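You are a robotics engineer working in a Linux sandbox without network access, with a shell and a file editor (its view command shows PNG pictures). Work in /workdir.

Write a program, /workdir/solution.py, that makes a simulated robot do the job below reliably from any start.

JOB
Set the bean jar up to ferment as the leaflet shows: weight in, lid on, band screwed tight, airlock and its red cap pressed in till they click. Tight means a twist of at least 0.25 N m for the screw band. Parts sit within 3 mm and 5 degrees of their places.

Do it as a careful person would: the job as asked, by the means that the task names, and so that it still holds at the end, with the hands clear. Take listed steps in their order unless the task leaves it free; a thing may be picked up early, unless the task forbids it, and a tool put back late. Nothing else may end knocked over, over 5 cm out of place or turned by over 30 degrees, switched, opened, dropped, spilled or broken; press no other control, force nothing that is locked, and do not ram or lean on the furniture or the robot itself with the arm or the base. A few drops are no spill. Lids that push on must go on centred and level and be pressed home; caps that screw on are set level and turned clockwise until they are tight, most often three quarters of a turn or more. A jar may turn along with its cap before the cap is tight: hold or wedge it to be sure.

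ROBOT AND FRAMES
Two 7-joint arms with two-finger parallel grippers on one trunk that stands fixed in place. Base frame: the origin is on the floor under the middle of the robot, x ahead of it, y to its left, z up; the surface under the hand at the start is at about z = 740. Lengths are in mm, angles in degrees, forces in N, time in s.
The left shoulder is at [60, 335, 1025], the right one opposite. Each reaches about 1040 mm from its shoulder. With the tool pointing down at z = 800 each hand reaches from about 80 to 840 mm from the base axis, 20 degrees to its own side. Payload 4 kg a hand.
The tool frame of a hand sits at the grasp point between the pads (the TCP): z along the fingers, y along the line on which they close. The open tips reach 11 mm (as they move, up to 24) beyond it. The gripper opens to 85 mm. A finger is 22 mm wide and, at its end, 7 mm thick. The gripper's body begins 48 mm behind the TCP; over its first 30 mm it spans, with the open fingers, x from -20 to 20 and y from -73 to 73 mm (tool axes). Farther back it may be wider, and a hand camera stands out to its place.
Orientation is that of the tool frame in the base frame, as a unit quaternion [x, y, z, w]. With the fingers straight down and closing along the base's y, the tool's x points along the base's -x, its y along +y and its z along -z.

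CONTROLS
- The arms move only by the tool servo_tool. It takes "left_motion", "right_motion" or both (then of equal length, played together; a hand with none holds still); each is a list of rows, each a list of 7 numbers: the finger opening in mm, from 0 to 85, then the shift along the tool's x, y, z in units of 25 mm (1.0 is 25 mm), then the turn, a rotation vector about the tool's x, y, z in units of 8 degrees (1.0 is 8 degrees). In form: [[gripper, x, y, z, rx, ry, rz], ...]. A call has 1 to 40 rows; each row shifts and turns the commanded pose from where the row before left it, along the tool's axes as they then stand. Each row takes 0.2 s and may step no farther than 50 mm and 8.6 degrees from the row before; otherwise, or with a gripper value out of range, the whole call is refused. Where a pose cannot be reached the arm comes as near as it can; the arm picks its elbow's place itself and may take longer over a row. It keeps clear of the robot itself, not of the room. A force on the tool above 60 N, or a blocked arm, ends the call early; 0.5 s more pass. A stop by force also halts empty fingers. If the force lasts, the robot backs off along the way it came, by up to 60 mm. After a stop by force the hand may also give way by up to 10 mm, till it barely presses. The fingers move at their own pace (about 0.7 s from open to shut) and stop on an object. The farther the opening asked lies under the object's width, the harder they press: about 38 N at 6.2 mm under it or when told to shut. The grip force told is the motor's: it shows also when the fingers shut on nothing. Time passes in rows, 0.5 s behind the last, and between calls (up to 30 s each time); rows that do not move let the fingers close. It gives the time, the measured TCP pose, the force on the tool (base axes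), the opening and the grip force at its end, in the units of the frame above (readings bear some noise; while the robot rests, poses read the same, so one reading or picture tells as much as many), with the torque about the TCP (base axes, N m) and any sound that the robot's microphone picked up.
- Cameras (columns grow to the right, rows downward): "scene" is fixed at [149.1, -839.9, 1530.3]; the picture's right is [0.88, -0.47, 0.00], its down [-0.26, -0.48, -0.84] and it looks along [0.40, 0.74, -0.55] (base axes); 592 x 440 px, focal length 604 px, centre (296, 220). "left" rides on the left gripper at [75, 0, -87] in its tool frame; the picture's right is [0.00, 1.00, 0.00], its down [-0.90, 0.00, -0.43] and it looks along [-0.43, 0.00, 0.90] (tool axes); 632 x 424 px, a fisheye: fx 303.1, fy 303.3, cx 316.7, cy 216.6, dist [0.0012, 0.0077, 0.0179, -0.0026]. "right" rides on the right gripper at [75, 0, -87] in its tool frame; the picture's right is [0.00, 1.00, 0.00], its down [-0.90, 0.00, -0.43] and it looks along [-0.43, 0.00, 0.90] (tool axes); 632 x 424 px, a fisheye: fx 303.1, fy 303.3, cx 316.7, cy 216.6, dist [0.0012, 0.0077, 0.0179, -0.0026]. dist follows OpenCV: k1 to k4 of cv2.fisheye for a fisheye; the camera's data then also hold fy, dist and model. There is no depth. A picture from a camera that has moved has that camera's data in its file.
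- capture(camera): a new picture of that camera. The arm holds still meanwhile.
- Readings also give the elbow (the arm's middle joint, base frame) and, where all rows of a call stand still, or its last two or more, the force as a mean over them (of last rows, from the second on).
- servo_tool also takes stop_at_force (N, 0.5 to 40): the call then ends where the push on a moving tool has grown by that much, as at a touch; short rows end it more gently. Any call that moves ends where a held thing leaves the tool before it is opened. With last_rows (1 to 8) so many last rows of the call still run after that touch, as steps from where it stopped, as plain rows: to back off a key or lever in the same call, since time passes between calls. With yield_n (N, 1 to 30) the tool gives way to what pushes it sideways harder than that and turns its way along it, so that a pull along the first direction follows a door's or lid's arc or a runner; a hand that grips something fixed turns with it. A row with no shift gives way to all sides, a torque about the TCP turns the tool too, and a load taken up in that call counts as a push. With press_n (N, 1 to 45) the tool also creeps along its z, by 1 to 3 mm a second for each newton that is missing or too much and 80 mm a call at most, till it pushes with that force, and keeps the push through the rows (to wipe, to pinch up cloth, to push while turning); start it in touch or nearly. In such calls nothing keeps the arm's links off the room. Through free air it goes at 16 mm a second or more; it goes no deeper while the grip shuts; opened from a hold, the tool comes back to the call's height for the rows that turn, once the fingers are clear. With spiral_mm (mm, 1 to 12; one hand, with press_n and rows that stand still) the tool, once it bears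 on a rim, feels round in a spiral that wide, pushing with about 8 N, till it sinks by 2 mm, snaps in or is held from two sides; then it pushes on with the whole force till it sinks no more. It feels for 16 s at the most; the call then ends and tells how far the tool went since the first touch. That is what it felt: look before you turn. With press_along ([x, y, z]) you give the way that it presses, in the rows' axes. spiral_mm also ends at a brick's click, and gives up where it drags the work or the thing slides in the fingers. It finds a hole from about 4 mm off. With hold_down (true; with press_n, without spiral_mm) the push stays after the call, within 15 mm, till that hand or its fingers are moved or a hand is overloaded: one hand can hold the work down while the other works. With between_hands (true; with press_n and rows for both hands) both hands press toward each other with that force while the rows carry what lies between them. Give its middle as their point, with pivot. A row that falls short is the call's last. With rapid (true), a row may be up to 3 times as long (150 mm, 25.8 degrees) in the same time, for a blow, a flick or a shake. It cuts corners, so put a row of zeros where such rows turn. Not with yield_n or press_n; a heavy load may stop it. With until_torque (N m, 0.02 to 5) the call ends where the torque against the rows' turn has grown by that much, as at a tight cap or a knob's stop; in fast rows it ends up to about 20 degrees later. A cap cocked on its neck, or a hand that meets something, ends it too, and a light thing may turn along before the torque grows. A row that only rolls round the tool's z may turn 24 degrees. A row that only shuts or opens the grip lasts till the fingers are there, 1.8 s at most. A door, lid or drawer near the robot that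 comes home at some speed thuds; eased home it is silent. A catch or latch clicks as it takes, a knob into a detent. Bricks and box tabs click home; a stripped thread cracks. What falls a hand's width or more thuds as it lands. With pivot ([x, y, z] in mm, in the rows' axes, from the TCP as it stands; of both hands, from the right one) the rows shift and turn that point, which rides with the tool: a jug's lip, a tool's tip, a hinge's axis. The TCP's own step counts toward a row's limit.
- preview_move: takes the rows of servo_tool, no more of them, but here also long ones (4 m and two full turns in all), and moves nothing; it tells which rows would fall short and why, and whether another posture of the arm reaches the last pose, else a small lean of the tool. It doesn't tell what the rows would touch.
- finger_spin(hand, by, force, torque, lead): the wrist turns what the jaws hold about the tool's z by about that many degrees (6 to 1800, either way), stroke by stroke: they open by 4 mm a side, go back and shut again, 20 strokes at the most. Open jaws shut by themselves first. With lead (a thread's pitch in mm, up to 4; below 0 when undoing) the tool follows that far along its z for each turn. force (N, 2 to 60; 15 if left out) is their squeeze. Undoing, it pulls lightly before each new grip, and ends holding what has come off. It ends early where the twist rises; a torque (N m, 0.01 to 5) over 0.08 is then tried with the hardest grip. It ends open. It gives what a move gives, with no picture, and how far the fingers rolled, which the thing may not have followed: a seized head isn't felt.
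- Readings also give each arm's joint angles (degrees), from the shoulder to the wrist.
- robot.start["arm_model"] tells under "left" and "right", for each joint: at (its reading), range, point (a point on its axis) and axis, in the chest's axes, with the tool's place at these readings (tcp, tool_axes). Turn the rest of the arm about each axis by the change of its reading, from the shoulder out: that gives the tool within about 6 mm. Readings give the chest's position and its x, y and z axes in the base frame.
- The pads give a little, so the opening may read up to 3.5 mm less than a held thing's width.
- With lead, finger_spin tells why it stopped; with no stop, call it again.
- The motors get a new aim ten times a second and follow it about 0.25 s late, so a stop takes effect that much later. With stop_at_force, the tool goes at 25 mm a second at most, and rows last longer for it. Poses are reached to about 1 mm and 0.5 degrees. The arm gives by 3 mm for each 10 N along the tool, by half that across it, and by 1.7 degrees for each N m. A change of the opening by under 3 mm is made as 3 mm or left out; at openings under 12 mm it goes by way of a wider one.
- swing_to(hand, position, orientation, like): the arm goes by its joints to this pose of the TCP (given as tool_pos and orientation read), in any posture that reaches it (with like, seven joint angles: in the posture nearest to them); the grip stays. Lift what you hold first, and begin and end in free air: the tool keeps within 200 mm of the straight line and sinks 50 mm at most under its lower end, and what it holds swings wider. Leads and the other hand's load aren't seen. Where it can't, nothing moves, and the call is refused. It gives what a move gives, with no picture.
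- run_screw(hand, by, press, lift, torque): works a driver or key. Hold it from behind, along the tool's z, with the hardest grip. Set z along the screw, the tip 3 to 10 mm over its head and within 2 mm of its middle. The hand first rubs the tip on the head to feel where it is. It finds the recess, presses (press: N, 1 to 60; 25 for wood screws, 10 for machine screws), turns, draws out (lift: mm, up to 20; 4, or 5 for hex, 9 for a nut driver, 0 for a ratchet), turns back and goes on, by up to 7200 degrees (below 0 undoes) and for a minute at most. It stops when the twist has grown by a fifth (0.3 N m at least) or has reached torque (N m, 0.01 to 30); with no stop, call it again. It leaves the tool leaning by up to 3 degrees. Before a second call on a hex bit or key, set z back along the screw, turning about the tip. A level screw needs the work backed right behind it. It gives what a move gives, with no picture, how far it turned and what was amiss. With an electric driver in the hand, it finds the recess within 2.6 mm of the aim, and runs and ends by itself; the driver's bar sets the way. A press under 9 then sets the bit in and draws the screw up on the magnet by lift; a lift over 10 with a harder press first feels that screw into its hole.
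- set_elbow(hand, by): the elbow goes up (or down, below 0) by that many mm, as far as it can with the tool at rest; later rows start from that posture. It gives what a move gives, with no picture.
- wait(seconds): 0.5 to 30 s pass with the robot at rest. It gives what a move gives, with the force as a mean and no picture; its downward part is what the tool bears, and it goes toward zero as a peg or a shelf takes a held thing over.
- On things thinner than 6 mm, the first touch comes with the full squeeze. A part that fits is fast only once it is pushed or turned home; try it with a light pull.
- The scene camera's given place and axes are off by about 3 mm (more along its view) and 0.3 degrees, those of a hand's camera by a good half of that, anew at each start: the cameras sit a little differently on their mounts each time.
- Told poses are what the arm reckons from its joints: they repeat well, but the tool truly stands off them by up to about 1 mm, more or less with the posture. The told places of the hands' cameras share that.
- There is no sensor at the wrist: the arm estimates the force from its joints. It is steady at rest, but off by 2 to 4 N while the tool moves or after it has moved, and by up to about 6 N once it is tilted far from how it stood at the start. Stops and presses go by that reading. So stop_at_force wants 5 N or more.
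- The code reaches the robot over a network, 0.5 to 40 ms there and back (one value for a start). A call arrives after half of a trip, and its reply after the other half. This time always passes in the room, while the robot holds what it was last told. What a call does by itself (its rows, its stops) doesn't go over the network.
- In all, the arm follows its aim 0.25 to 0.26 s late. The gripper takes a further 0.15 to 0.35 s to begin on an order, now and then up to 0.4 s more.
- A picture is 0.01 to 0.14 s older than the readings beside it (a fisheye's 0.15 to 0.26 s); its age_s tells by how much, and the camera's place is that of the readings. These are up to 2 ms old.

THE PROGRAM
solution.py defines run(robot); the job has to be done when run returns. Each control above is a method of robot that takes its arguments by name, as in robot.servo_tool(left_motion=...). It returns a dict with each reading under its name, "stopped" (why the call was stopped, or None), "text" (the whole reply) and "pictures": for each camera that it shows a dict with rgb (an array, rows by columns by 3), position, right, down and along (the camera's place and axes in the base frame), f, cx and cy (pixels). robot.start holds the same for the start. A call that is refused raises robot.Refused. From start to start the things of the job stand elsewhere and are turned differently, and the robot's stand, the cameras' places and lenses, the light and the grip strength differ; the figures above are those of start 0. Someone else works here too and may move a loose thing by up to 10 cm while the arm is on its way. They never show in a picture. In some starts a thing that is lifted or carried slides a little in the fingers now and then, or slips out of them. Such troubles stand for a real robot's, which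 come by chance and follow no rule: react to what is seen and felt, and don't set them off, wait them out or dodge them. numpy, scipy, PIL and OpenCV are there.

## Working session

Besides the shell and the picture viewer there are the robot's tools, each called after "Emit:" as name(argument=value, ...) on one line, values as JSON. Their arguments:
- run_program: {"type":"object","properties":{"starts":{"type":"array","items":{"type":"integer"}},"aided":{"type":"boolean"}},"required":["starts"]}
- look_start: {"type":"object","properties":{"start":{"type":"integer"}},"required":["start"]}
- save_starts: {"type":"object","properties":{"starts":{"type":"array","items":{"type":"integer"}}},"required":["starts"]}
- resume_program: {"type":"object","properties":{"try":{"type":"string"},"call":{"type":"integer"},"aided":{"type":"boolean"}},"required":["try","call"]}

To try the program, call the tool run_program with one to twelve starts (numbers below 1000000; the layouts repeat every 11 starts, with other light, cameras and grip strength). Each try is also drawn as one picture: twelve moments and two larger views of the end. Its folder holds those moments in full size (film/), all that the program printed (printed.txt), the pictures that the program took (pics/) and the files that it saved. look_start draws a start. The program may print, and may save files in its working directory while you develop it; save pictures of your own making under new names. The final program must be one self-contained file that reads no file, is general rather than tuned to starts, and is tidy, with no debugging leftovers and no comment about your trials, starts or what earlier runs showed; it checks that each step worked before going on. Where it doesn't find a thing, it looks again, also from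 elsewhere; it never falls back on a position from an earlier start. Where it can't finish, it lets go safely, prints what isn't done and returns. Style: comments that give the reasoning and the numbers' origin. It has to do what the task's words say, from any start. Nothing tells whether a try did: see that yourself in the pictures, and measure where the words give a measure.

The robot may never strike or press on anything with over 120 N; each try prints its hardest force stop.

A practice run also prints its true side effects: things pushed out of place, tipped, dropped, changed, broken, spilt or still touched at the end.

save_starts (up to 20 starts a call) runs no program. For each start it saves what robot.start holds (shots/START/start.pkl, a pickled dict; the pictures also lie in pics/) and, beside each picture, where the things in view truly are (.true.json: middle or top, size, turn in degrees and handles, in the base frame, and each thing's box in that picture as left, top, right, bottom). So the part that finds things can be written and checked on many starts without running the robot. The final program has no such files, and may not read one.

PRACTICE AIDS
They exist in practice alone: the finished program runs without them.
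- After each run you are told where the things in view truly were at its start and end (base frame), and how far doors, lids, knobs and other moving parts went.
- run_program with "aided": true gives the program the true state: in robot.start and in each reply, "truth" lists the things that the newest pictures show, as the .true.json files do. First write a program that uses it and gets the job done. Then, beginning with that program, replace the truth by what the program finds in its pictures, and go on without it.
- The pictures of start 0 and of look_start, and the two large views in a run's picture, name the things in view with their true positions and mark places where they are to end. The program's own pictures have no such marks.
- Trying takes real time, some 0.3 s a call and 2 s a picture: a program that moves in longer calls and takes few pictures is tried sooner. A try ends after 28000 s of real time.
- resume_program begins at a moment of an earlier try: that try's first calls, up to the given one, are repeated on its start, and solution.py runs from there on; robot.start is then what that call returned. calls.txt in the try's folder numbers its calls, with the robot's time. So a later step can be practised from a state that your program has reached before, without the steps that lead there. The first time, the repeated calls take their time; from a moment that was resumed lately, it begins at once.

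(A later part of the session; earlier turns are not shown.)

```bash
cd /workdir && sed -n 421,920p solution.py
```

```text
        pose = moved(pose, best.mean(0))
        carry = np.eye(5)
        carry[3:, 3:] = frame_of(pose.axis)[:, :2].T @ before
        covariance = carry @ (1.5 * np.cov(best.T) + 0.1 * covariance) @ carry.T
    # Then least squares on the edges' exact places. Neighbouring points err alike,
    # so eight of them count as one measurement of half a pixel.
    for width in (3, 2.5, 2, 2):
        seen = evidence(shape, pose, views)
        if seen is None:
            return Fit(*pose, 0.0)
        offset, score = peak_offsets(seen.score, seen.gradient, width)
        prior, mean = belief(pose)
        stiffness, change = np.linalg.inv(prior), np.zeros(5)
        for _ in range(4):
            weight = score / (1 + ((offset - seen.motion @ change) / 0.7) ** 2) / (8 * 0.5 ** 2)
            weighted = seen.motion.T * weight
            change = np.linalg.solve(weighted @ seen.motion + stiffness, weighted @ offset + stiffness @ mean)
        pose = moved(pose, change)
    # An edge is found if it lies within 1.2 pixels or 0.6 mm, which the outlines are good to.
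    near = np.maximum(1.2, 0.6 * np.linalg.norm(seen.motion[:, :3], axis=1))
    match = (np.abs(offset - seen.motion @ change) < near) & (score > 0.15)
    shares = [match[seen.contrast & (seen.view == k)].sum() / max(20, np.sum(seen.contrast & (seen.view == k)))
              for k in range(len(views))]
    # Edges within 2.5 pixels of each other are one in the picture. An inner edge may well not
    # show, so missing it costs less. A fit that has turned far from its guess is suspect.
    found = np.column_stack([seen.pixel, 1000 * seen.view])[match]
    merit = (np.sum(1 / np.sum(cdist(found, found) < 2.5, 1)) - np.sum(np.where(seen.contrast, 1, 0.45)[~match])
             - 0.03 * angle(pose.axis, guess.axis) ** 2)
    return Fit(*pose, float(min(shares)), merit)


# Straight edges of a finger pad that its own camera sees, each from one end to the
# other as (x, distance out from the pad's face, distance back from the tip), and
# the direction from its dark to its bright side: the rubber's tip and far side,
# then both long sides and the rear end of the grey strip behind the rubber.
PAD_EDGES = [((-6, 0, 0.3), (6, 0, 0.3), (0, 0, 1)),
             ((-10.65, 0, 6), (-10.65, 0, 28), (-1, 0, 0)),
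             ((11, 1.65, 6), (11, 1.65, 32), (0, 1, 0)),
             ((11, 6.8, 13), (11, 6.8, 32), (0, -1, 0)),
             ((11, 2.8, 37.5), (11, 5.3, 37.5), (0, 0, 1))]


def measure_mount(view):
    """The camera's true place in the tool frame, told from where the open fingers
    show; None if they are not made out. The told place may be 4 mm off."""
    position, rotation, opening = view.hands[0]
    lines = [(np.linspace(a, b, int(norm(vec(*a) - b) / 1.5) + 3), vec(*a) - b, bright)
             for a, b, bright in PAD_EDGES]
    points, across = [], []
    for side in (1, -1):
        for line, along, bright in lines:
            at = position + ((line * [1, 1, -1] + [0, opening / 2, tip_reach(opening)]) * [1, side, 1]) @ rotation.T
            normal = unit(np.cross(rotation @ (along * [1, side, -1]), view.eye - at))
            points.append(at)
            across.append(normal * np.sign(normal @ rotation @ (vec(*bright) * [1, side, 1]))[:, None])
    points, across = np.vstack(points), np.vstack(across)
    shift = np.zeros(3)
    for first in (True, False, False):
        score, gradient, samples, pixel = edge_strength(view, points + shift, across)
        score *= np.gradient(view.read(view.rgb, samples).sum(2), axis=1) > 0
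        motion = across / pixel[:, None]
        if first:
            changes = np.mgrid[-7:7.1:0.5, -7:7.1:0.5, -7:7.1:0.5].reshape(3, -1).T
            cells = np.clip(np.rint((changes @ motion.T - OFFSETS[0]) / STEP), 0, len(OFFSETS) - 1)
            shift = changes[score[np.arange(len(score)), cells.astype(np.int16)].sum(1).argmax()]
            continue
        offset, score = peak_offsets(score, gradient, 2.5)
        weighted = motion.T * score / (1 + (offset / 0.7) ** 2)
        shift = shift + np.linalg.solve(weighted @ motion + 0.1 * np.eye(3), weighted @ offset)
    made_out = np.mean((np.abs(offset) < 1) & (score > 0.2)) > 0.6
    return (view.eye - shift - position) @ rotation if made_out else None


# ---------------------------------------------------------------- finding things

CELL = 2.5                                  # mm a cell in a plan of the table
PAD = 24                                    # cells from a pattern's middle to its edge
WHOLE_TABLE = (vec(210, -700), vec(1000, 700))
KERNEL_X, KERNEL_Y = np.mgrid[-PAD:PAD + 1, -PAD:PAD + 1] * CELL


def ring(inner, outer):
    r = np.hypot(KERNEL_X, KERNEL_Y)
    return (r >= inner) & (r <= outer)


def lying_airlock(azimuth):
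    """The pattern of an airlock whose cup points to this azimuth."""
    x, y, _ = heading(azimuth)
    along, aside = KERNEL_X * x + KERNEL_Y * y, np.abs(KERNEL_Y * x - KERNEL_X * y)
    outside = aside - np.interp(along, [-47, -30, -16, -8, 47], [4, 6, 8, 16, 16])
    body = (np.abs(along) < 43) & (outside < -2)
    border = (np.abs(along) < 58) & (outside < 14) & ((np.abs(along) > 51) | (outside > 4))
    return [("pale", 16, body & (along > -8), 0.75), ("pale", 16, body & (along <= -8), 0.35),
            ("pale", 16, border, -1.2), ("dark", 16, body, -1)]


def convex(mask):
    """The mask with each of its patches filled out to its convex hull."""
    filled = np.zeros(mask.shape, np.uint8)
    for contour in cv2.findContours(mask.astype(np.uint8), cv2.RETR_EXTERNAL, cv2.CHAIN_APPROX_SIMPLE)[0]:
        cv2.fillConvexPoly(filled, cv2.convexHull(contour), 1)
    return filled > 0


def tumbled_patterns(shape):
    """Patterns for the unusual ways in which a part can lie: its colour within its outline,
    but not from 12 mm outside it on, which is as far as a slanting view smears it."""
    for tilt in shape.rests[1:]:
        for azimuth in range(0, 360, 30) if tilt < 180 else [0]:
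            points = shape.cloud(shape.resting(UP, 0, tilt, azimuth))
            body = np.zeros(KERNEL_X.shape, np.uint8)
            body[tuple(np.rint(points[:, :2].T / CELL).astype(int) + PAD)] = 1
            body = cv2.morphologyEx(body, cv2.MORPH_CLOSE, np.ones((2, 2)))
            outside, height = distance_transform_edt(~convex(body)) * CELL, round(points[:, 2].mean())
            yield tilt, azimuth, [(shape.colour, height, distance_transform_edt(body) > 1.5, 1),
                                  (shape.colour, height, (outside > 12) & (outside < 20), -1)]


# How each thing looks from above at a tilt and azimuth of its axis: terms of
# (colour, height over the boards, area, weight) that add up to about 1 on a match.
PATTERNS = {
    WEIGHT: [(0, 0, [("blue", 8, ring(0, 18), 1), ("blue", 8, ring(32, 42), -1)])],
    LID: [(0, 0, [("pale", 9, ring(15, 23), 0.85), ("dark", 14, ring(0, 10), 0.35), ("pale", 9, ring(33, 43), -1)])],
    BAND: [(0, 0, [("gold", 14, ring(22, 29), 1.1), ("gold", 14, ring(10, 16), -0.6), ("gold", 14, ring(40, 48), -1)])],
    CAP: [(0, 0, [("red", 10, ring(0, 15), 1), ("red", 10, ring(27, 37), -1), ("gold", 10, ring(27, 37), -1)])],
    AIRLOCK: [(90, azimuth, lying_airlock(azimuth)) for azimuth in range(0, 360, 12)],
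    JAR: [(0, 0, [("bean", 93, ring(0, 25), 1.2), ("bean", 93, ring(32, 42), -1.2)])],
    PEG: [(0, 0, [("dark", 20, ring(0, 4), 0.8), ("board", 20, ring(7, 10), 0.2), ("board", 0, ring(25, 35), 0.2),
                  ("pale", 0, ring(7, 25), -0.5), ("dark", 20, ring(8, 13), -0.8)])],
}


def around(place, reach):
    return place[:2] - reach, place[:2] + reach


class Plan:
    """What some views show of an area of the table, laid out as seen from above.
    jar is where the jar stands, if it is in the way rather than looked for."""

    def __init__(self, views, area=WHOLE_TABLE, jar=None):
        self.views, self.jar, self.layers = views, jar, {}
        low, high = area[0] - PAD * CELL, area[1] + PAD * CELL
        x, y = np.mgrid[low[0]:high[0]:CELL, low[1]:high[1]:CELL]
        self.ground = np.stack([x, y, np.full(x.shape, BOARD)], -1)
        self.paper = {}
        for view in views:
            # The leaflet shows every part again. It is where half of a 90 mm square
            # is white; the lid, the largest white part, fills a quarter of one.
            white, seen = (cv2.blur(layer, (36, 36)) for layer in self.lay_out(view, "pale", 0))
            self.paper[view] = white > 0.45 * seen + 0.05

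    def lay_out(self, view, colour, height):
        """A colour's share at each cell of a level plane, and whether the cell is seen."""
        grid = self.ground + height * UP
        coarse = grid[::2, ::2]
        seen = view.sees(coarse, 4)
        if self.jar is not None:
            for z in np.arange(TABLE + 20, min(TABLE + 240, view.eye[2]), 20):
                passing = view.eye + (coarse - view.eye) * (view.eye[2] - z) / (view.eye[2] - BOARD - height)
                seen &= np.linalg.norm((passing - self.jar)[..., :2], axis=-1) > (34 if z < TABLE + 150 else 21)
        seen = seen.repeat(2, 0).repeat(2, 1)[:len(grid), :grid.shape[1]].astype(np.float32)
        return view.read(view.colours[colour], grid) * seen, seen

    def layer(self, view, colour, height):
        if (view, colour, height) not in self.layers:
            self.layers[view, colour, height] = self.lay_out(view, colour, height)
        return self.layers[view, colour, height]

    def matches(self, shape, raised=0, any_way=False):
        """For each way that the thing may lie, raised by so much over the boards: roughly
        where it would be and how well it matches there, over all views. Best first."""
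        allowed = np.zeros(self.ground.shape[:2], bool)
        allowed[PAD:-PAD, PAD:-PAD] = True
        off_paper = {view: 1 - cv2.dilate(paper.astype(np.float32), np.ones((7, 7)))
                     for view, paper in self.paper.items()}
        found = []
        for tilt, azimuth, terms in [*PATTERNS[shape], *(tumbled_patterns(shape) if any_way else [])]:
            total, count = 0, 0.15
            for view in self.views:
                score, trust = 0, None
                for colour, height, mask, weight in terms:
                    kernel = (mask / mask.sum()).astype(np.float32)
                    layers = self.layer(view, colour, height + raised)
                    share, seen = (cv2.filter2D(layer, -1, kernel) for layer in layers)
                    score = score + weight * share / (seen + 0.02)
                    if trust is None:
                        trust = ramp(seen, 0.4, 0.9) * off_paper[view]
                total, count = total + score * trust, count + trust
            score = 1.15 * total / count * allowed
            cell = np.unravel_index(score.argmax(), score.shape)
            pose = shape.resting(self.ground[cell], TABLE if shape is JAR else BOARD + raised, tilt, azimuth)
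            found.append(Fit(*pose, float(score[cell])))
        return sorted(found, key=support_of, reverse=True)

    def find(self, shape, raised=0, any_way=False):
        return self.matches(shape, raised, any_way)[0]

    def boards(self):
        """Points on the boards. They are convex, which fills in what parts and shadows hide."""
        share, seen = np.sum([self.layer(view, "board", 0) for view in self.views], 0)
        mask = cv2.morphologyEx((share > 0.5 * seen + 0.1).astype(np.uint8), cv2.MORPH_OPEN, np.ones((5, 5)))
        return self.ground[::2, ::2][convex(mask)[::2, ::2]]

    def leaflet(self):
        """Points on the leaflet, which leans back from its foot by 0.73 mm a mm up to 265 mm."""
        paper = convex(np.any(list(self.paper.values()), 0))
        columns = [(paper[:, j].argmax(), j) for j in range(0, paper.shape[1], 4) if paper[:, j].any()]
        foot = np.array([self.ground[cell] - [8, 0, 8] for cell in columns]).reshape(-1, 3)
        # White nearer than the boards' middle is the robot's own arm.
        return np.vstack([foot[foot[:, 0] > 700] + [0.73 * rise, 0, rise] for rise in range(0, 270, 10)])


# ---------------------------------------------------------------- the arms

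UPPER_ARM, FOREARM, WRIST_TO_TCP = 420.8, 314.4, 309.0      # between the joints of the arm's model
REACH = UPPER_ARM + FOREARM - 14            # shoulder to wrist, short of a stretched elbow


def lean_of(rotation):
    return angle(rotation[:, 2], -UP)


def is_level(rotation):
    return lean_of(rotation) > 60


class Chain:
    """An arm's kinematics, from the robot's own model of it."""

    def __init__(self, model, chest, chest_axes):
        self.at, self.range = np.array(model["at"], float), np.array(model["range"], float)
        self.points = chest + np.array(model["point"], float) @ chest_axes
        self.axes = unit(np.array(model["axis"], float) @ chest_axes)
        self.tcp = chest + np.array(model["tcp"], float) @ chest_axes
        self.tool = Rotation.from_matrix((np.array(model["tool_axes"], float) @ chest_axes).T).as_matrix()
        self.shoulder = self.points[1]
        self.roll_sign = np.sign(self.axes[6] @ self.tool[:, 2])

    def forward(self, joints):
        """The tool's pose, and a point and the axis of each joint."""
        turns = Rotation.from_rotvec(self.axes * np.radians(joints - self.at)[:, None]).as_matrix()
        rotation, origin, points, axes = np.eye(3), np.zeros(3), np.empty((7, 3)), np.empty((7, 3))
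        for i in range(7):
            points[i], axes[i] = rotation @ self.points[i] + origin, rotation @ self.axes[i]
            rotation = rotation @ turns[i]
            origin = points[i] - rotation @ self.points[i]
        return rotation @ self.tcp + origin, rotation @ self.tool, points, axes

    def stretch(self, position, rotation):
        return norm(position - WRIST_TO_TCP * rotation[:, 2] - self.shoulder)

    def elbow(self, position, rotation):
        """The elbow's place when it is 15 degrees off its highest, well clear of the table."""
        line = position - WRIST_TO_TCP * rotation[:, 2] - self.shoulder
        along = (UPPER_ARM ** 2 - FOREARM ** 2 + norm(line) ** 2) / (2 * norm(line))
        line = unit(line)
        out = turn(line, -15 * np.sign(self.shoulder[1])) @ unit(UP - line * line[2])
        return self.shoulder + along * line + np.sqrt(max(UPPER_ARM ** 2 - along ** 2, 0)) * out

    def posture(self, position, rotation):
        """Joint angles for the pose with that elbow, or None. Of the two ways to bend
        the wrist, a level hand takes the one that leaves the last joint more room."""
        if not 255 < self.stretch(position, rotation) < REACH + 4:
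            return None
        elbow, joints = self.elbow(position, rotation), vec(0, 40, -15, 100, 0, 30, 0)
        for _ in range(80):
            at, facing, points, axes = self.forward(joints)
            side = unit(np.cross(points[5] - points[1], points[3] - points[1]))
            error = np.r_[position - at, 300 * Rotation.from_matrix(rotation @ facing.T).as_rotvec(),
                          side @ (elbow - points[3])]
            if np.abs(error).max() < 0.5:
                ways = [(way + 180) % 360 - 180
                        for way in (joints, joints * [1, 1, 1, 1, 1, -1, 1] + [0, 0, 0, 0, 180, 0, 180])]
                joints = min(ways, key=lambda way: abs(way[6 if is_level(rotation) else 4]))
                return joints if abs(joints[5]) < self.range[5, 1] - 3 else None
            jacobian = np.vstack([np.cross(axes, at - points).T, 300 * axes.T,
                                  np.cross(axes, points[3] - points) @ side * (np.arange(7) < 3)])
            change = np.degrees(jacobian.T @ np.linalg.solve(jacobian @ jacobian.T + 100 * np.eye(7), error))
            joints = joints + change * min(1, 25 / np.abs(change).max())
        return None

    def at_ease(self, position, rotation):
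        """Whether the pose leaves the elbow and the last joint room to move either way,
        with the wrist still bent as it is with the fingers down."""
        if not 300 < self.stretch(position, rotation) < REACH:
            return False
        joints = self.posture(position, rotation)
        return joints is not None and joints[5] > 15 and abs(joints[6]) < self.range[6, 1] - 13


class Arm:
    """One arm with its hand and camera. position, rotation and opening are what it was
    last told; rows add to these, not to the measured pose."""

    def __init__(self, robot, readings, side):
        self.robot, self.readings, self.side = robot, readings, side
        self.chain = Chain(robot.start["arm_model"][side], np.array(readings["chest position"], float),
                           np.array(readings["chest axes"], float))
        self.outward = float(np.sign(self.chain.shoulder[1]))
        self.rest = vec(440, 280 * self.outward, 1020), tool_frame(0)       # out of the other arm's way
        self.position, self.rotation, _ = self.measured()
        self.opening = 85.0
        self.level = False                  # whether the wrist is bent for a level hand
        self.mount = self.cast = self.other = None
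        self.load = None                    # (shape, its pose in the tool frame) of what is held
        self.lost = None                    # (shape, where it was) of what last slipped out
        self.clicked = False

    def reading(self, name):
        return np.array(self.readings[f"{self.side}_{name}"], float)

    def measured(self):
        return (self.reading("tool_pos"), Rotation.from_quat(self.reading("orientation")).as_matrix(),
                float(self.reading("gripper_width")))

    def call(self, control, **arguments):
        try:
            reply = getattr(self.robot, control)(**arguments)
        except self.robot.Refused as refusal:
            self.take_over()
            raise Trouble(f"the robot refused a move of the {self.side} arm: {refusal}") from None
        self.readings.update(reply)
        self.clicked |= any(word in str(reply.get("heard")) for word in ("snap", "click"))
        stopped = str(reply["stopped"])
        slipped = "left the tool" in stopped and f"{self.other.side} hand" not in stopped
        if self.load and (slipped or self.measured()[2] < 3):
            self.lost, self.load = (self.load[0], self.holding().centre), None
            self.take_over()
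            raise Trouble(f"the {self.lost[0].name} slipped out of the fingers")
        return reply

    def take_over(self):
        """After a call that ended on its own, the arm is told to be where it is."""
        self.position, self.rotation, _ = self.measured()

    def view(self, reply):
        return View(reply["pictures"][self.side], [self.measured(), self.other.measured()], self.mount, self.cast)

    def look(self):
        """A view from where the hand is. The exposure lags behind a change of scene, so a
        picture with more burnt out than a white part would fill is taken a second time."""
        for _ in range(2):
            # A picture is up to 0.26 s old, so the arm has to have been at rest that long.
            self.call("wait", seconds=0.5)
            reply = self.call("capture", camera=self.side)
            if burnt_out(reply["pictures"][self.side]["rgb"]).mean() < 0.03:
                break
        return self.view(reply)

    def within_reach(self, position, rotation):
        """The position, drawn level toward the shoulder as far as it has to be."""
        while self.chain.stretch(position, rotation) > REACH:
            inward = (self.chain.shoulder - position + WRIST_TO_TCP * rotation[:, 2]) * FLAT
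            if norm(inward) < 10:
                break
            position = position + 3 * unit(inward)
        return position

    def roll_to(self, position, rotation):
        """How far to roll about the tool's z on the way to this pose: the way round
        that keeps the last joint within its range."""
        leaned = turn_onto(self.rotation[:, 2], rotation[:, 2]) @ self.rotation
        roll = azimuth_of(leaned.T @ rotation[:, 0])
        goal = self.chain.posture(position, rotation) if abs(roll) > 20 else None
        if goal is None:
            return roll
        now = self.reading("joint angles")
        last = (goal[6] + (0 if goal[5] * now[5] > 0 else 180) + 180) % 360 - 180
        wanted = self.chain.roll_sign * (last - now[6])
        return min((roll, roll - 360, roll + 360), key=lambda way: abs(way - wanted))

    def course(self, corners, rotation, step=40.0):
        """Poses a row apart through the corners, with the turn spread over the level
        part of the way. A row may turn 8.6 degrees."""
        lean_axis = np.cross(self.rotation[:, 2], rotation[:, 2])
        lean, roll = angle(self.rotation[:, 2], rotation[:, 2]), self.roll_to(corners[-1], rotation)
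        corners = [self.position, *corners]
        legs = np.diff(corners, axis=0)
        shares = np.linalg.norm(legs * FLAT, axis=1) + 1e-3 * np.linalg.norm(legs, axis=1) + 1e-9
        shares /= shares.sum()
        poses, done = [], 0.0
        for corner, leg, share in zip(corners, legs, shares):
            rows = int(max(norm(leg) / step, share * np.hypot(lean, roll) / 7.5) + 0.999) or 1
            for part in np.arange(1, rows + 1) / rows:
                t = done + share * part
                facing = turn(lean_axis, lean * t) @ self.rotation @ turn(UP, roll * t)
                poses.append((corner + leg * part, facing))
            done += share
        return poses

    def follow(self, poses, touch=None, pressing=False):
        """Runs through the poses. With touch (N) it ends at a contact and tells whether it did.
        A hand that is pressing on something is not expected to arrive."""
        for first in range(0, len(poses), 40):
            rows = []
            for position, rotation in poses[first:first + 40]:
                shift = (position - self.position) @ self.rotation / 25
                twist = Rotation.from_matrix(self.rotation.T @ rotation).as_rotvec(degrees=True) / 8
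                rows.append([float(value) for value in (self.opening, *shift, *twist)])
                self.position, self.rotation = position, rotation
            arguments = {f"{self.side}_motion": rows, **({"stop_at_force": touch} if touch else {})}
            stopped = self.call("servo_tool", **arguments)["stopped"]
            if stopped:
                self.take_over()
                # The jolt of a click may stop the arm, and so may easing off the part afterwards.
                if (touch and "force" in stopped) or (pressing and self.clicked):
                    return True
                raise Trouble(f"the {self.side} arm was stopped: {stopped}")
        # At 3 mm for 10 N, a push just short of a touch leaves the tool that far behind.
        position, rotation, _ = self.measured()
        off = norm(position - self.position) > 6 or angle(rotation[:, 2], self.rotation[:, 2]) > 4
        if off and not pressing:
            self.take_over()
            if not touch:
                raise Trouble(f"the {self.side} arm did not get where it was sent")
        return off

    def move(self, position, rotation=None, step=40.0, **options):
        return self.follow(self.course([position], self.rotation if rotation is None else rotation, step), **options)

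    def shift(self, by, step=20.0, **options):
        return self.move(self.position + by, step=step, **options)

    def fingers(self, opening):
        """Opens or shuts the hand and gives the width that it came to."""
        self.opening = float(min(opening, 85))
        if opening > 0:
            self.load = None
        self.follow([(self.position, self.rotation)], pressing=True)
        return self.measured()[2]

    def swing(self, position, rotation):
        """To the pose by the joints. Between fingers down and fingers level, rows would
        let the elbow sink onto the table."""
        joints = self.chain.posture(position, rotation)
        if joints is None:
            raise Trouble(f"the {self.side} arm has no posture for its next step")
        reply = self.call("swing_to", hand=self.side, position=position.tolist(), like=joints.tolist(),
                          orientation=Rotation.from_matrix(rotation).as_quat().tolist())
        self.take_over()
        if reply["stopped"] or norm(self.position - position) > 8:
            raise Trouble(f"the {self.side} arm was stopped in a swing: {reply['stopped']}")
        self.level = is_level(rotation)

    def mind_elbow(self):
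        """Rows let the elbow wander round the line from shoulder to wrist; this brings it back up."""
        sag = self.chain.elbow(self.position, self.rotation)[2] - self.reading("elbow")[2]
        if sag > 40:
            self.call("set_elbow", hand=self.side, by=float(sag))

    def holding(self):
        """The pose of what is held, in the base frame."""
        position, rotation, _ = self.measured()
        return Pose(position + rotation @ self.load[1].centre, rotation @ self.load[1].axis)

    def hold(self, shape, pose):
        """Notes what is held. The pads centre it between them and square it to their faces."""
        position, rotation, _ = self.measured()
        between = vec(1, 0, 1)
        self.load = shape, Pose((pose.centre - position) @ rotation * between, unit(pose.axis @ rotation * between))

    def holds(self, shape):
        return self.load is not None and self.load[0] is shape

    def spans(self, width):
        """Whether the shut fingers have that width between them. It may read 3.5 mm less."""
        return -4 < self.measured()[2] - width < 3

    def boxes(self):
        """The hand and what it holds."""
        boxes = hand_boxes(self.measured()[2])
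        if self.load:
            points = self.load[0].cloud(self.load[1])
            boxes = np.vstack([boxes, [[points.min(0), points.max(0)]]])
        return boxes

    def cloud(self):
        position, rotation, opening = self.measured()
        return position + box_points(hand_boxes(opening)) @ rotation.T

    def bearing(self, place):
        return azimuth_of(place - self.chain.shoulder)


def clearance(boxes, position, rotation, points):
    """How near the boxes of a hand at this pose come to any of the points (60 at most)."""
    local = (points - position) @ rotation
    local = local[((local > boxes[:, 0].min(0) - 60) & (local < boxes[:, 1].max(0) + 60)).all(1)]
    if not len(local):
        return 60.0
    outside = np.maximum(boxes[:, :1] - local, local - boxes[:, 1:])
    gaps = np.linalg.norm(np.maximum(outside, 0), axis=2) + np.minimum(outside.max(2), 0)
    return float(min(gaps.min(), 60.0))


def lowest(boxes, position, rotation):
    """The height of the lowest corner of the boxes."""
    return position[2] + (boxes * rotation[2]).min(1).sum(1).min()
```

```bash
cd /workdir && sed -n 921,1300p solution.py
```

```text
# ---------------------------------------------------------------- the job

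# How a part is held: its width between the pads, the height on it that the finger
# tips come down to, where its axis should point in the tool frame, and by how many
# degrees it may miss that. The weight allows least: the fingers follow it into the jar.
Grip = namedtuple("Grip", "width tips axis leeway")
GRIPS = {WEIGHT: Grip(14.5, 13, -UP, 4), LID: Grip(20, 11, -UP, 13), BAND: Grip(62, 4.5, -UP, 13),
         AIRLOCK: Grip(32, 42, vec(1, 0, 0), 13), CAP: Grip(38, 3.5, -UP, 13)}

# The height of a part's foot: on what it would land if it missed, once it has entered,
# and when it is home. The jar's rim is at 875 and its beans reach to 842.
Seat = namedtuple("Seat", "missed entered home")
SEATS = {WEIGHT: Seat(875, 842, 842), LID: Seat(875, 869, 869), BAND: Seat(875, 869, 862.5),
         AIRLOCK: Seat(892, 883, 874), CAP: Seat(967, 958, 956)}
COVERS = {LID: WEIGHT, BAND: LID}       # the loose part that lies under each of these

# The right hand takes the jar from this azimuth, which lies mid-range for its wrist;
# the left hand comes from above with its camera turned away from the right one's.
SIDE = 70
LEVEL = tool_frame(SIDE, 90, SIDE)
OVER_JAR = tool_frame(SIDE - 90)
WORK_SPOT = vec(480, -40, TABLE)        # both hands reach over it with their fingers down
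# The right hand's way from fingers down to fingers level, by the joints: it leads through
# a straight wrist, which by the arm's model keeps the tool within 40 mm of these poses.
WRIST_FLIP = [(vec(520, -350, 950), tool_frame(0, 20, 0)), (vec(600, -350, 980), tool_frame(15, 50, 15)),
              (vec(470, -300, 950), LEVEL)]
# Places (ahead, outward) from which a hand camera, taken together, sees all the table that its arm reaches.
STATIONS = [(600, 170), (460, 170), (380, 250), (380, 520), (660, 450), (720, 150), (600, 0), (440, 0)]
LIKELY = 0.55            # a match in a plan above this is worth a closer look
FOUND = 0.75             # above this it is the thing itself
MATCH = 0.45             # so is a fit with this share of its outline
LEAN = 48                # the most that a hand can lean at the table, with its camera underneath
TOUCH = 7                # N; the force reading wanders by 4 N in a move
ATTEMPTS = 8             # for each step


def foot_of(shape, pose):
    return pose.centre - pose.axis * shape.height / 2


class Job:
    def __init__(self, robot):
        readings = dict(robot.start)
        self.left, self.right = self.arms = [Arm(robot, readings, side) for side in ("left", "right")]
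        self.left.other, self.right.other = self.right, self.left
        self.first_views = {arm: arm.view(robot.start) for arm in self.arms}
        self.places = {}                    # where each loose thing was last seen
        self.disturbed = set()              # the parts that may no longer lie the usual way up
        self.mounted = set()                # the parts that are on the jar, or are taken to be
        self.missing = set()                # those that were not made out on it, but may still be there
        self.boards = self.leaflet = np.zeros((0, 3))
        self.jar = self.jar_home = None     # the middle of the jar, now and where it was picked up
        self.jar_in_doubt = False
        self.screwed = False                # whether the band has been turned down its thread

    # ------------------------------------------------------------ getting about

    def obstacles(self, arm, but=None):
        things = [(shape, pose) for shape, pose in self.places.items() if shape is not but]
        if self.jar is not None and not arm.holds(JAR):
            things += [(JAR, Pose(self.jar, UP))]
            things += [(shape, shape.resting(self.jar, SEATS[shape].entered)) for shape in self.mounted | self.missing]
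        return np.vstack([self.leaflet, arm.other.cloud(), *(shape.cloud(pose) for shape, pose in things)])

    def travel(self, arm, position, rotation):
        """Takes the hand to a pose, and the arm into the posture that suits it."""
        if abs(arm.reading("joint angles")[0]) > 100 and not arm.level:
            # A shoulder that is turned half round and bent backward soon meets its stop. At rest the
            # upper arm is nearly upright, so that swinging it round moves the tool by only 100 mm.
            self.steer(arm, *arm.rest)
            arm.swing(*arm.rest)
        if arm.level != is_level(rotation):
            first, *others = WRIST_FLIP[::-1 if arm.level else 1]
            self.travel(arm, *first)
            try:
                for pose in others:
                    arm.swing(*pose)
            except Trouble:
                # Rows cannot go on from a straight wrist, so it swings back to fingers down.
                for pose in WRIST_FLIP[1::-1]:
                    arm.swing(*pose)
                raise
        elif (not arm.level and min(lean_of(arm.rotation), lean_of(rotation)) > 20
              and angle(arm.rotation[:, 2], rotation[:, 2]) > 40):
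            # The short way from one lean to another may lead through a straight wrist too.
            down = turn_onto(arm.rotation[:, 2], -UP) @ arm.rotation
            self.steer(arm, arm.within_reach(arm.position + 20 * UP, down), down)
        self.steer(arm, position, rotation)

    def steer(self, arm, position, rotation):
        """Moves the hand by the lowest way that keeps 20 mm from everything."""
        boxes, points = arm.boxes(), self.obstacles(arm)

        def room(poses):
            return min(min(clearance(boxes, *pose, points), lowest(boxes, *pose) - BOARD) for pose in poses)

        if room([(position, rotation)]) < 3:
            raise Unreachable(f"there is no room for the {arm.side} hand where it is needed")
        wanted = min(20, room([(arm.position, arm.rotation), (position, rotation)]) - 2)
        # A part that slips out keeps the hand's speed and rolls on, so it is carried at 75 mm/s.
        routes, step = [], 15 if arm.load else 40
        for height in (0, 860, 920, 980, 1040, 1100):
            corners = [vec(*end[:2], height) for end in (arm.position, position) if end[2] < height - 5]
            poses = [(arm.within_reach(*pose), pose[1]) for pose in arm.course(corners + [position], rotation, step)]
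            routes.append((min(room(poses), wanted), poses))
            if routes[-1][0] == wanted:
                break
        gap, poses = max(routes, key=lambda route: route[0])
        if gap < min(wanted, 5):
            raise Unreachable(f"the {arm.side} hand finds no free way")
        arm.follow(poses)
        arm.mind_elbow()

    def park(self, arm):
        self.travel(arm, *arm.rest)

    def free_spot(self, near, others):
        """A place on the bare table, near the given one, with room for a hand around it."""
        spots = near + np.mgrid[-60:41:10, -70:71:10, 0:1].reshape(3, -1).T
        room = np.zeros(len(spots))
        for points, wanted in (([pose.centre for pose in self.places.values()] + others, 170), (self.boards, 60)):
            if len(points):
                room = np.minimum(room, np.linalg.norm((spots[:, None] - points)[..., :2], axis=2).min(1) - wanted)
        return spots[np.argmax(room - 0.3 * np.linalg.norm(spots - near, axis=1))]

    # ------------------------------------------------------------ finding things

    def overlook(self, arm, x, y):
        """A view straight down from over (x, y); the camera looks 25 degrees off the fingers."""
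        position = vec(x, y, 1020)
        bearing = arm.bearing(position)
        rotation = tool_frame(bearing, 25, bearing)
        self.travel(arm, arm.within_reach(position, rotation), rotation)
        return arm.look()

    def survey(self):
        """Calibrates the hand cameras and notes where everything lies."""
        views = []
        for arm, first in self.first_views.items():
            arm.cast = first.cast
            second = self.overlook(arm, 640, 170 * arm.outward)
            mounts = [mount for mount in map(measure_mount, (first, second)) if mount is not None]
            arm.mount = np.mean(mounts, 0) if mounts else None
            views.append(View(second.picture, second.hands, arm.mount, arm.cast))
        plan = Plan(views)
        self.boards, self.leaflet = plan.boards(), plan.leaflet()
        for shape in GRIPS:
            found = plan.find(shape)
            if found.support > FOUND:
                self.places[shape] = found
        jar = self.matches(plan, JAR)[0]
        self.jar = jar.centre if jar.support > 0.3 else None

    def matches(self, plan, shape):
        """The thing's rough places in a plan, best first. What shows of the jar from above
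        is the widest part on it."""
        for part in (BAND, LID, WEIGHT):
            if shape is JAR and part in self.mounted:
                found = plan.find(part, SEATS[part].home - BOARD)
                return [Fit(*JAR.resting(found.centre, TABLE), found.support)]
        return plan.matches(shape, any_way=shape in self.disturbed)

    def search(self, arm, shape):
        """Looks for a thing from one place after another and yields where it may be: a clear
        match at once, and in the end the doubtful ones, likeliest first."""
        stations, leads = list(STATIONS), []
        # The leaflet's white edge and the drawings along it pass for parts.
        ruled_out = list(self.leaflet[self.leaflet[:, 2] < BOARD])
        while stations or leads:
            if stations:
                x, y = stations.pop(0)
                with suppress(Unreachable):
                    view = self.overlook(arm, x, y * arm.outward)
                    leads += self.matches(Plan([view], jar=None if shape is JAR else self.jar), shape)
            leads = [lead for lead in leads
                     if lead.support > LIKELY and all(norm((lead.centre - at) * FLAT) > 40 for at in ruled_out)]
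            best = max(leads, key=support_of, default=None)
            if best and (best.support > 0.9 or not stations):
                ruled_out.append(best.centre)
                yield best

    def close_views(self, arm, place, variant):
        """Two views of a place from 190 mm off and 110 mm apart, which gives its depth
        to about 1 mm. Each variant looks from another side, past the jar if it can."""
        boxes, points, bearing = arm.boxes(), self.obstacles(arm), arm.bearing(place)
        tall = points[points[:, 2] > place[2] + 60]

        def suits(end, rotation, must_see_all):
            # A part fills 8 degrees to each side of the line of sight; 0.99 is the cosine.
            eye = end + rotation @ CAMERA
            hidden = must_see_all and np.any(unit(tall - eye) @ unit(place - eye) > 0.99)
            return (not hidden and lowest(boxes, end, rotation) > BOARD + 30 and arm.chain.at_ease(end, rotation)
                    and clearance(boxes, end, rotation, points) > 20)

        for must_see_all, distance, roll, lean in itertools.product(
                (True, False), (80, 130, 190), np.roll([0, 40, -40, 80, -80], -variant), (0, 12, 24, 36)):
            rotation = tool_frame(bearing + roll, lean, bearing)
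            ends = [place + rotation @ [0, aside, -distance] for aside in (-55, 55)]
            if all(suits(end, rotation, must_see_all) for end in ends):
                views = []
                for end in sorted(ends, key=lambda end: norm(end - arm.position)):
                    self.travel(arm, end, rotation)
                    views.append(arm.look())
                return views
        raise Unreachable(f"the {arm.side} hand cannot get a close look")

    def beside_jar(self, pose):
        """Whether a part lies on the table within 73 mm of the jar: what a hand spans to each side."""
        return pose.centre[2] < BOARD + 60 and norm((pose.centre - self.jar) * FLAT) < JAR.radius + 73

    def locate(self, arm, shape):
        """The exact pose of a loose part."""
        last = self.places.get(shape)
        for lead in itertools.chain([last] if last else [], self.search(arm, shape)):
            self.places[shape] = lead
            with suppress(Unreachable):
                for variant in range(3):
                    found = self.look_closely(arm, shape, variant) if shape in self.places else None
                    if found and found.support > MATCH:
                        self.places[shape] = self.settled(shape, found)
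                        self.missing.discard(shape)
                        return self.places[shape]
            if lead is not last and self.beside_jar(lead):
                self.places[shape] = lead
                raise Unreachable(f"the jar keeps the {arm.side} hand from a clear look at the {shape.name}")
            self.places.pop(shape, None)
        raise Unreachable(f"the {shape.name} is not made out anywhere")

    def look_closely(self, arm, shape, variant):
        """Fits the part in two close views of where it was last seen. If it is not there,
        this only notes its new place, or forgets the old one, and gives None."""
        guesses = [self.places[shape]]
        expected = guesses[0].centre
        views = self.close_views(arm, expected, variant)
        if expected[2] < BOARD + 60:
            # Anything may have been moved by 100 mm since it was last seen.
            plan = Plan(views, around(expected, 130), self.jar)
            peg = plan.find(PEG)
            if peg.support > 0.6 and arm is self.right:
                self.places[PEG] = peg
            for other, last in list(self.places.items()):
                found = self.matches(plan, other)[0]
                if found.support > FOUND and norm((found.centre - last.centre) * FLAT) < 130:
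                    self.places[other] = found
            matches = self.matches(plan, shape)
            self.places[shape] = best = matches[0]
            if best.support < LIKELY:
                del self.places[shape]
            if best.support < LIKELY or norm((best.centre - expected) * FLAT) > 35:
                return None
            guesses = [guess for guess in matches[:1 if shape is AIRLOCK else None]
                       if norm((guess.centre - best.centre) * FLAT) < 25]
        return max((fit(shape, guess, views, shift=(5, 5, 4), tilt=(10, 10, 10)) for guess in guesses), key=merit_of)

    @staticmethod
    def settled(shape, pose):
        """A part that is nearly at rest on the table or a board is exactly so."""
        for tilt in shape.rests:
            for ground in (TABLE, BOARD):
                rest = shape.resting(pose.centre, ground, tilt, azimuth_of(pose.axis))
                if angle(pose.axis, rest.axis) < 4 and norm(pose.centre - rest.centre) < 3:
                    return rest
        return Pose(pose.centre, pose.axis)

    # ------------------------------------------------------------ picking up

    def plan_grasp(self, arm, shape, pose):
        """The best way to take the part: position and rotation of the hand, the width between
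        its pads and the room to leave it. A part that has tumbled is taken by its widest
        section, with the hand as far round toward its top as it gets."""
        grip, points = GRIPS[shape], self.obstacles(arm, but=shape)
        bearing, frame = arm.bearing(pose.centre), frame_of(pose.axis)
        tumbled = shape is not AIRLOCK and angle(pose.axis, UP) > 60
        width = 2 * shape.radius if tumbled else grip.width
        wanted = 90 if shape is AIRLOCK else 0
        options = []
        # The pads close across the axis; roll turns them round it, pitch tips the hand over it.
        for roll in range(0, 360, 10):
            y = frame @ heading(roll)
            for pitch in range(-180, 180, 6):
                z = turn(y, pitch) @ -pose.axis
                rotation = np.column_stack([np.cross(y, z), y, z])
                lean, askew = lean_of(rotation), angle(pose.axis @ rotation, grip.axis)
                if lean < LEAN + 1 and (tumbled or abs(abs(pitch) - wanted) < 61):
                    # A part that is held askew has to be set down and taken again.
                    cost = (askew + 40 * (askew > grip.leeway) + 0.3 * lean + 20 * abs(y[2])
                            + 0.04 * angle(rotation[:, 0] * FLAT, heading(bearing)))
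                    options.append((cost, pitch, rotation))
        best = (np.inf,)
        shut, ground = hand_boxes(width), shape.cloud(pose)[:, 2].min()
        waist = shape.corners[shape.corners[:, 0] > shape.radius - 1, 1].mean()
        for cost, pitch, rotation in sorted(options, key=lambda option: option[0]):
            if cost >= best[0]:
                break
            # The point on the axis that the pads' last 12 mm (airlock: 20 mm) are centred on.
            # It lies high enough for their lowest corner to pass over the ground or the lid's disc.
            depth = 10 if shape is AIRLOCK else 6
            if tumbled:
                anchor = pose.centre + waist * pose.axis
                anchor[2] = max(anchor[2], ground + 3 + np.abs(rotation[2]) @ [11, 0, depth])
            else:
                anchor = foot_of(shape, pose) + pose.axis * (grip.tips + np.abs(heading(pitch)) @ [depth, 11, 0])
            # Beside a board, the tips may have to stay up to 5 mm higher to clear it.
            for higher in (0, 2, 5):
                position = anchor - rotation[:, 2] * (tip_reach(width) - depth + higher)
                if not arm.chain.at_ease(position, rotation):
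                    break
                if min(lowest(shut, position, rotation) - TABLE, clearance(shut, position, rotation, self.boards)) < 2:
                    continue
                for play in (18, 9):
                    boxes = hand_boxes(width + play)
                    gap = min(clearance(boxes, position - back * rotation[:, 2], rotation, points)
                              for back in (0, 25, 55))
                    total = cost + 5 * higher + (18 - play) + 3 * max(12 - gap, 0)
                    if gap > 1 and total < best[0]:
                        best = total, position, rotation, width, play
                break
        if len(best) == 1:
            raise Unreachable(f"the {arm.side} hand cannot get at the {shape.name}")
        return best[1:]

    def grasp(self, arm, shape):
        pose = self.locate(arm, shape)
        position, rotation, width, play = self.plan_grasp(arm, shape, pose)
        arm.fingers(width + play)
        self.travel(arm, position - 55 * rotation[:, 2], rotation)
        # Two last looks, since the part may be moved while the hand is on its way. Stray edges
        # make up a tenth of an outline at most; neighbours and shadows may hide two thirds of one.
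        for goal in (arm.position, position):
            if arm.move(goal, step=5, touch=TOUCH + 3):
                raise Trouble(f"the fingers met something on their way to the {shape.name}")
            seen = fit(shape, pose, [arm.look()], shift=(1, 1, 0.7), tilt=(1, 1, 1))
            if seen.support < 0.2 or norm(seen.centre - pose.centre) > 4:
                raise Trouble(f"the {shape.name} is no longer where it was")
        arm.fingers(0)
        if not arm.spans(width):
            raise Trouble(f"the fingers have no hold on the {shape.name}")
        arm.hold(shape, seen)
        del self.places[shape]
        arm.move(arm.within_reach(arm.position + 55 * UP, rotation), step=15)

    def lies_straight(self, arm, view):
        """Measures how the part sits in the fingers, where it can slide and swivel only
        along the pads, and tells whether it can be put on the jar like that."""
        shape = arm.load[0]
        grip = GRIPS[shape]
        fits = {slack: fit(shape, arm.holding(), [view], shift=(slack, 0.3, slack), tilt=(2 * slack, 0.5, 2 * slack),
                           axes=arm.rotation) for slack in (0.5, 2, 6)}
        # Mostly it has not moved, so a looser fit has to earn its slack with that many more edge points.
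        found = fits[max(fits, key=lambda slack: fits[slack].merit - slack)]
        if found.support < MATCH:
            return False
        arm.hold(shape, found)
        return arm.spans(grip.width) and angle(arm.load[1].axis, grip.axis) < grip.leeway + 3

    def pick_up(self, arm, shape):
        """Ends with the part held the way that it is put on the jar. One that lies upside
        down takes two or three turns by way of the table."""
        for _ in range(5):
            try:
                if arm.load is None:
                    self.grasp(arm, shape)
            finally:
                self.disturbed.add(shape)
            if arm.holds(shape) and self.lies_straight(arm, arm.look()):
                return
            self.put_down(arm)
        raise Trouble(f"the {shape.name} does not come to lie straight in the fingers")

    def make_room(self, arm, shape):
        """Takes away what may keep the hand from a part: the other hand, the jar, and any
        part that lies so near it that a finger, 22 mm wide, may not fit between them."""
        self.leave_jar()
        if shape in self.places and not arm.load:
            points = shape.cloud(self.places[shape])
            if self.beside_jar(self.places[shape]):
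                self.find_jar(self.right)
                self.move_jar(self.free_spot(WORK_SPOT, []))
```

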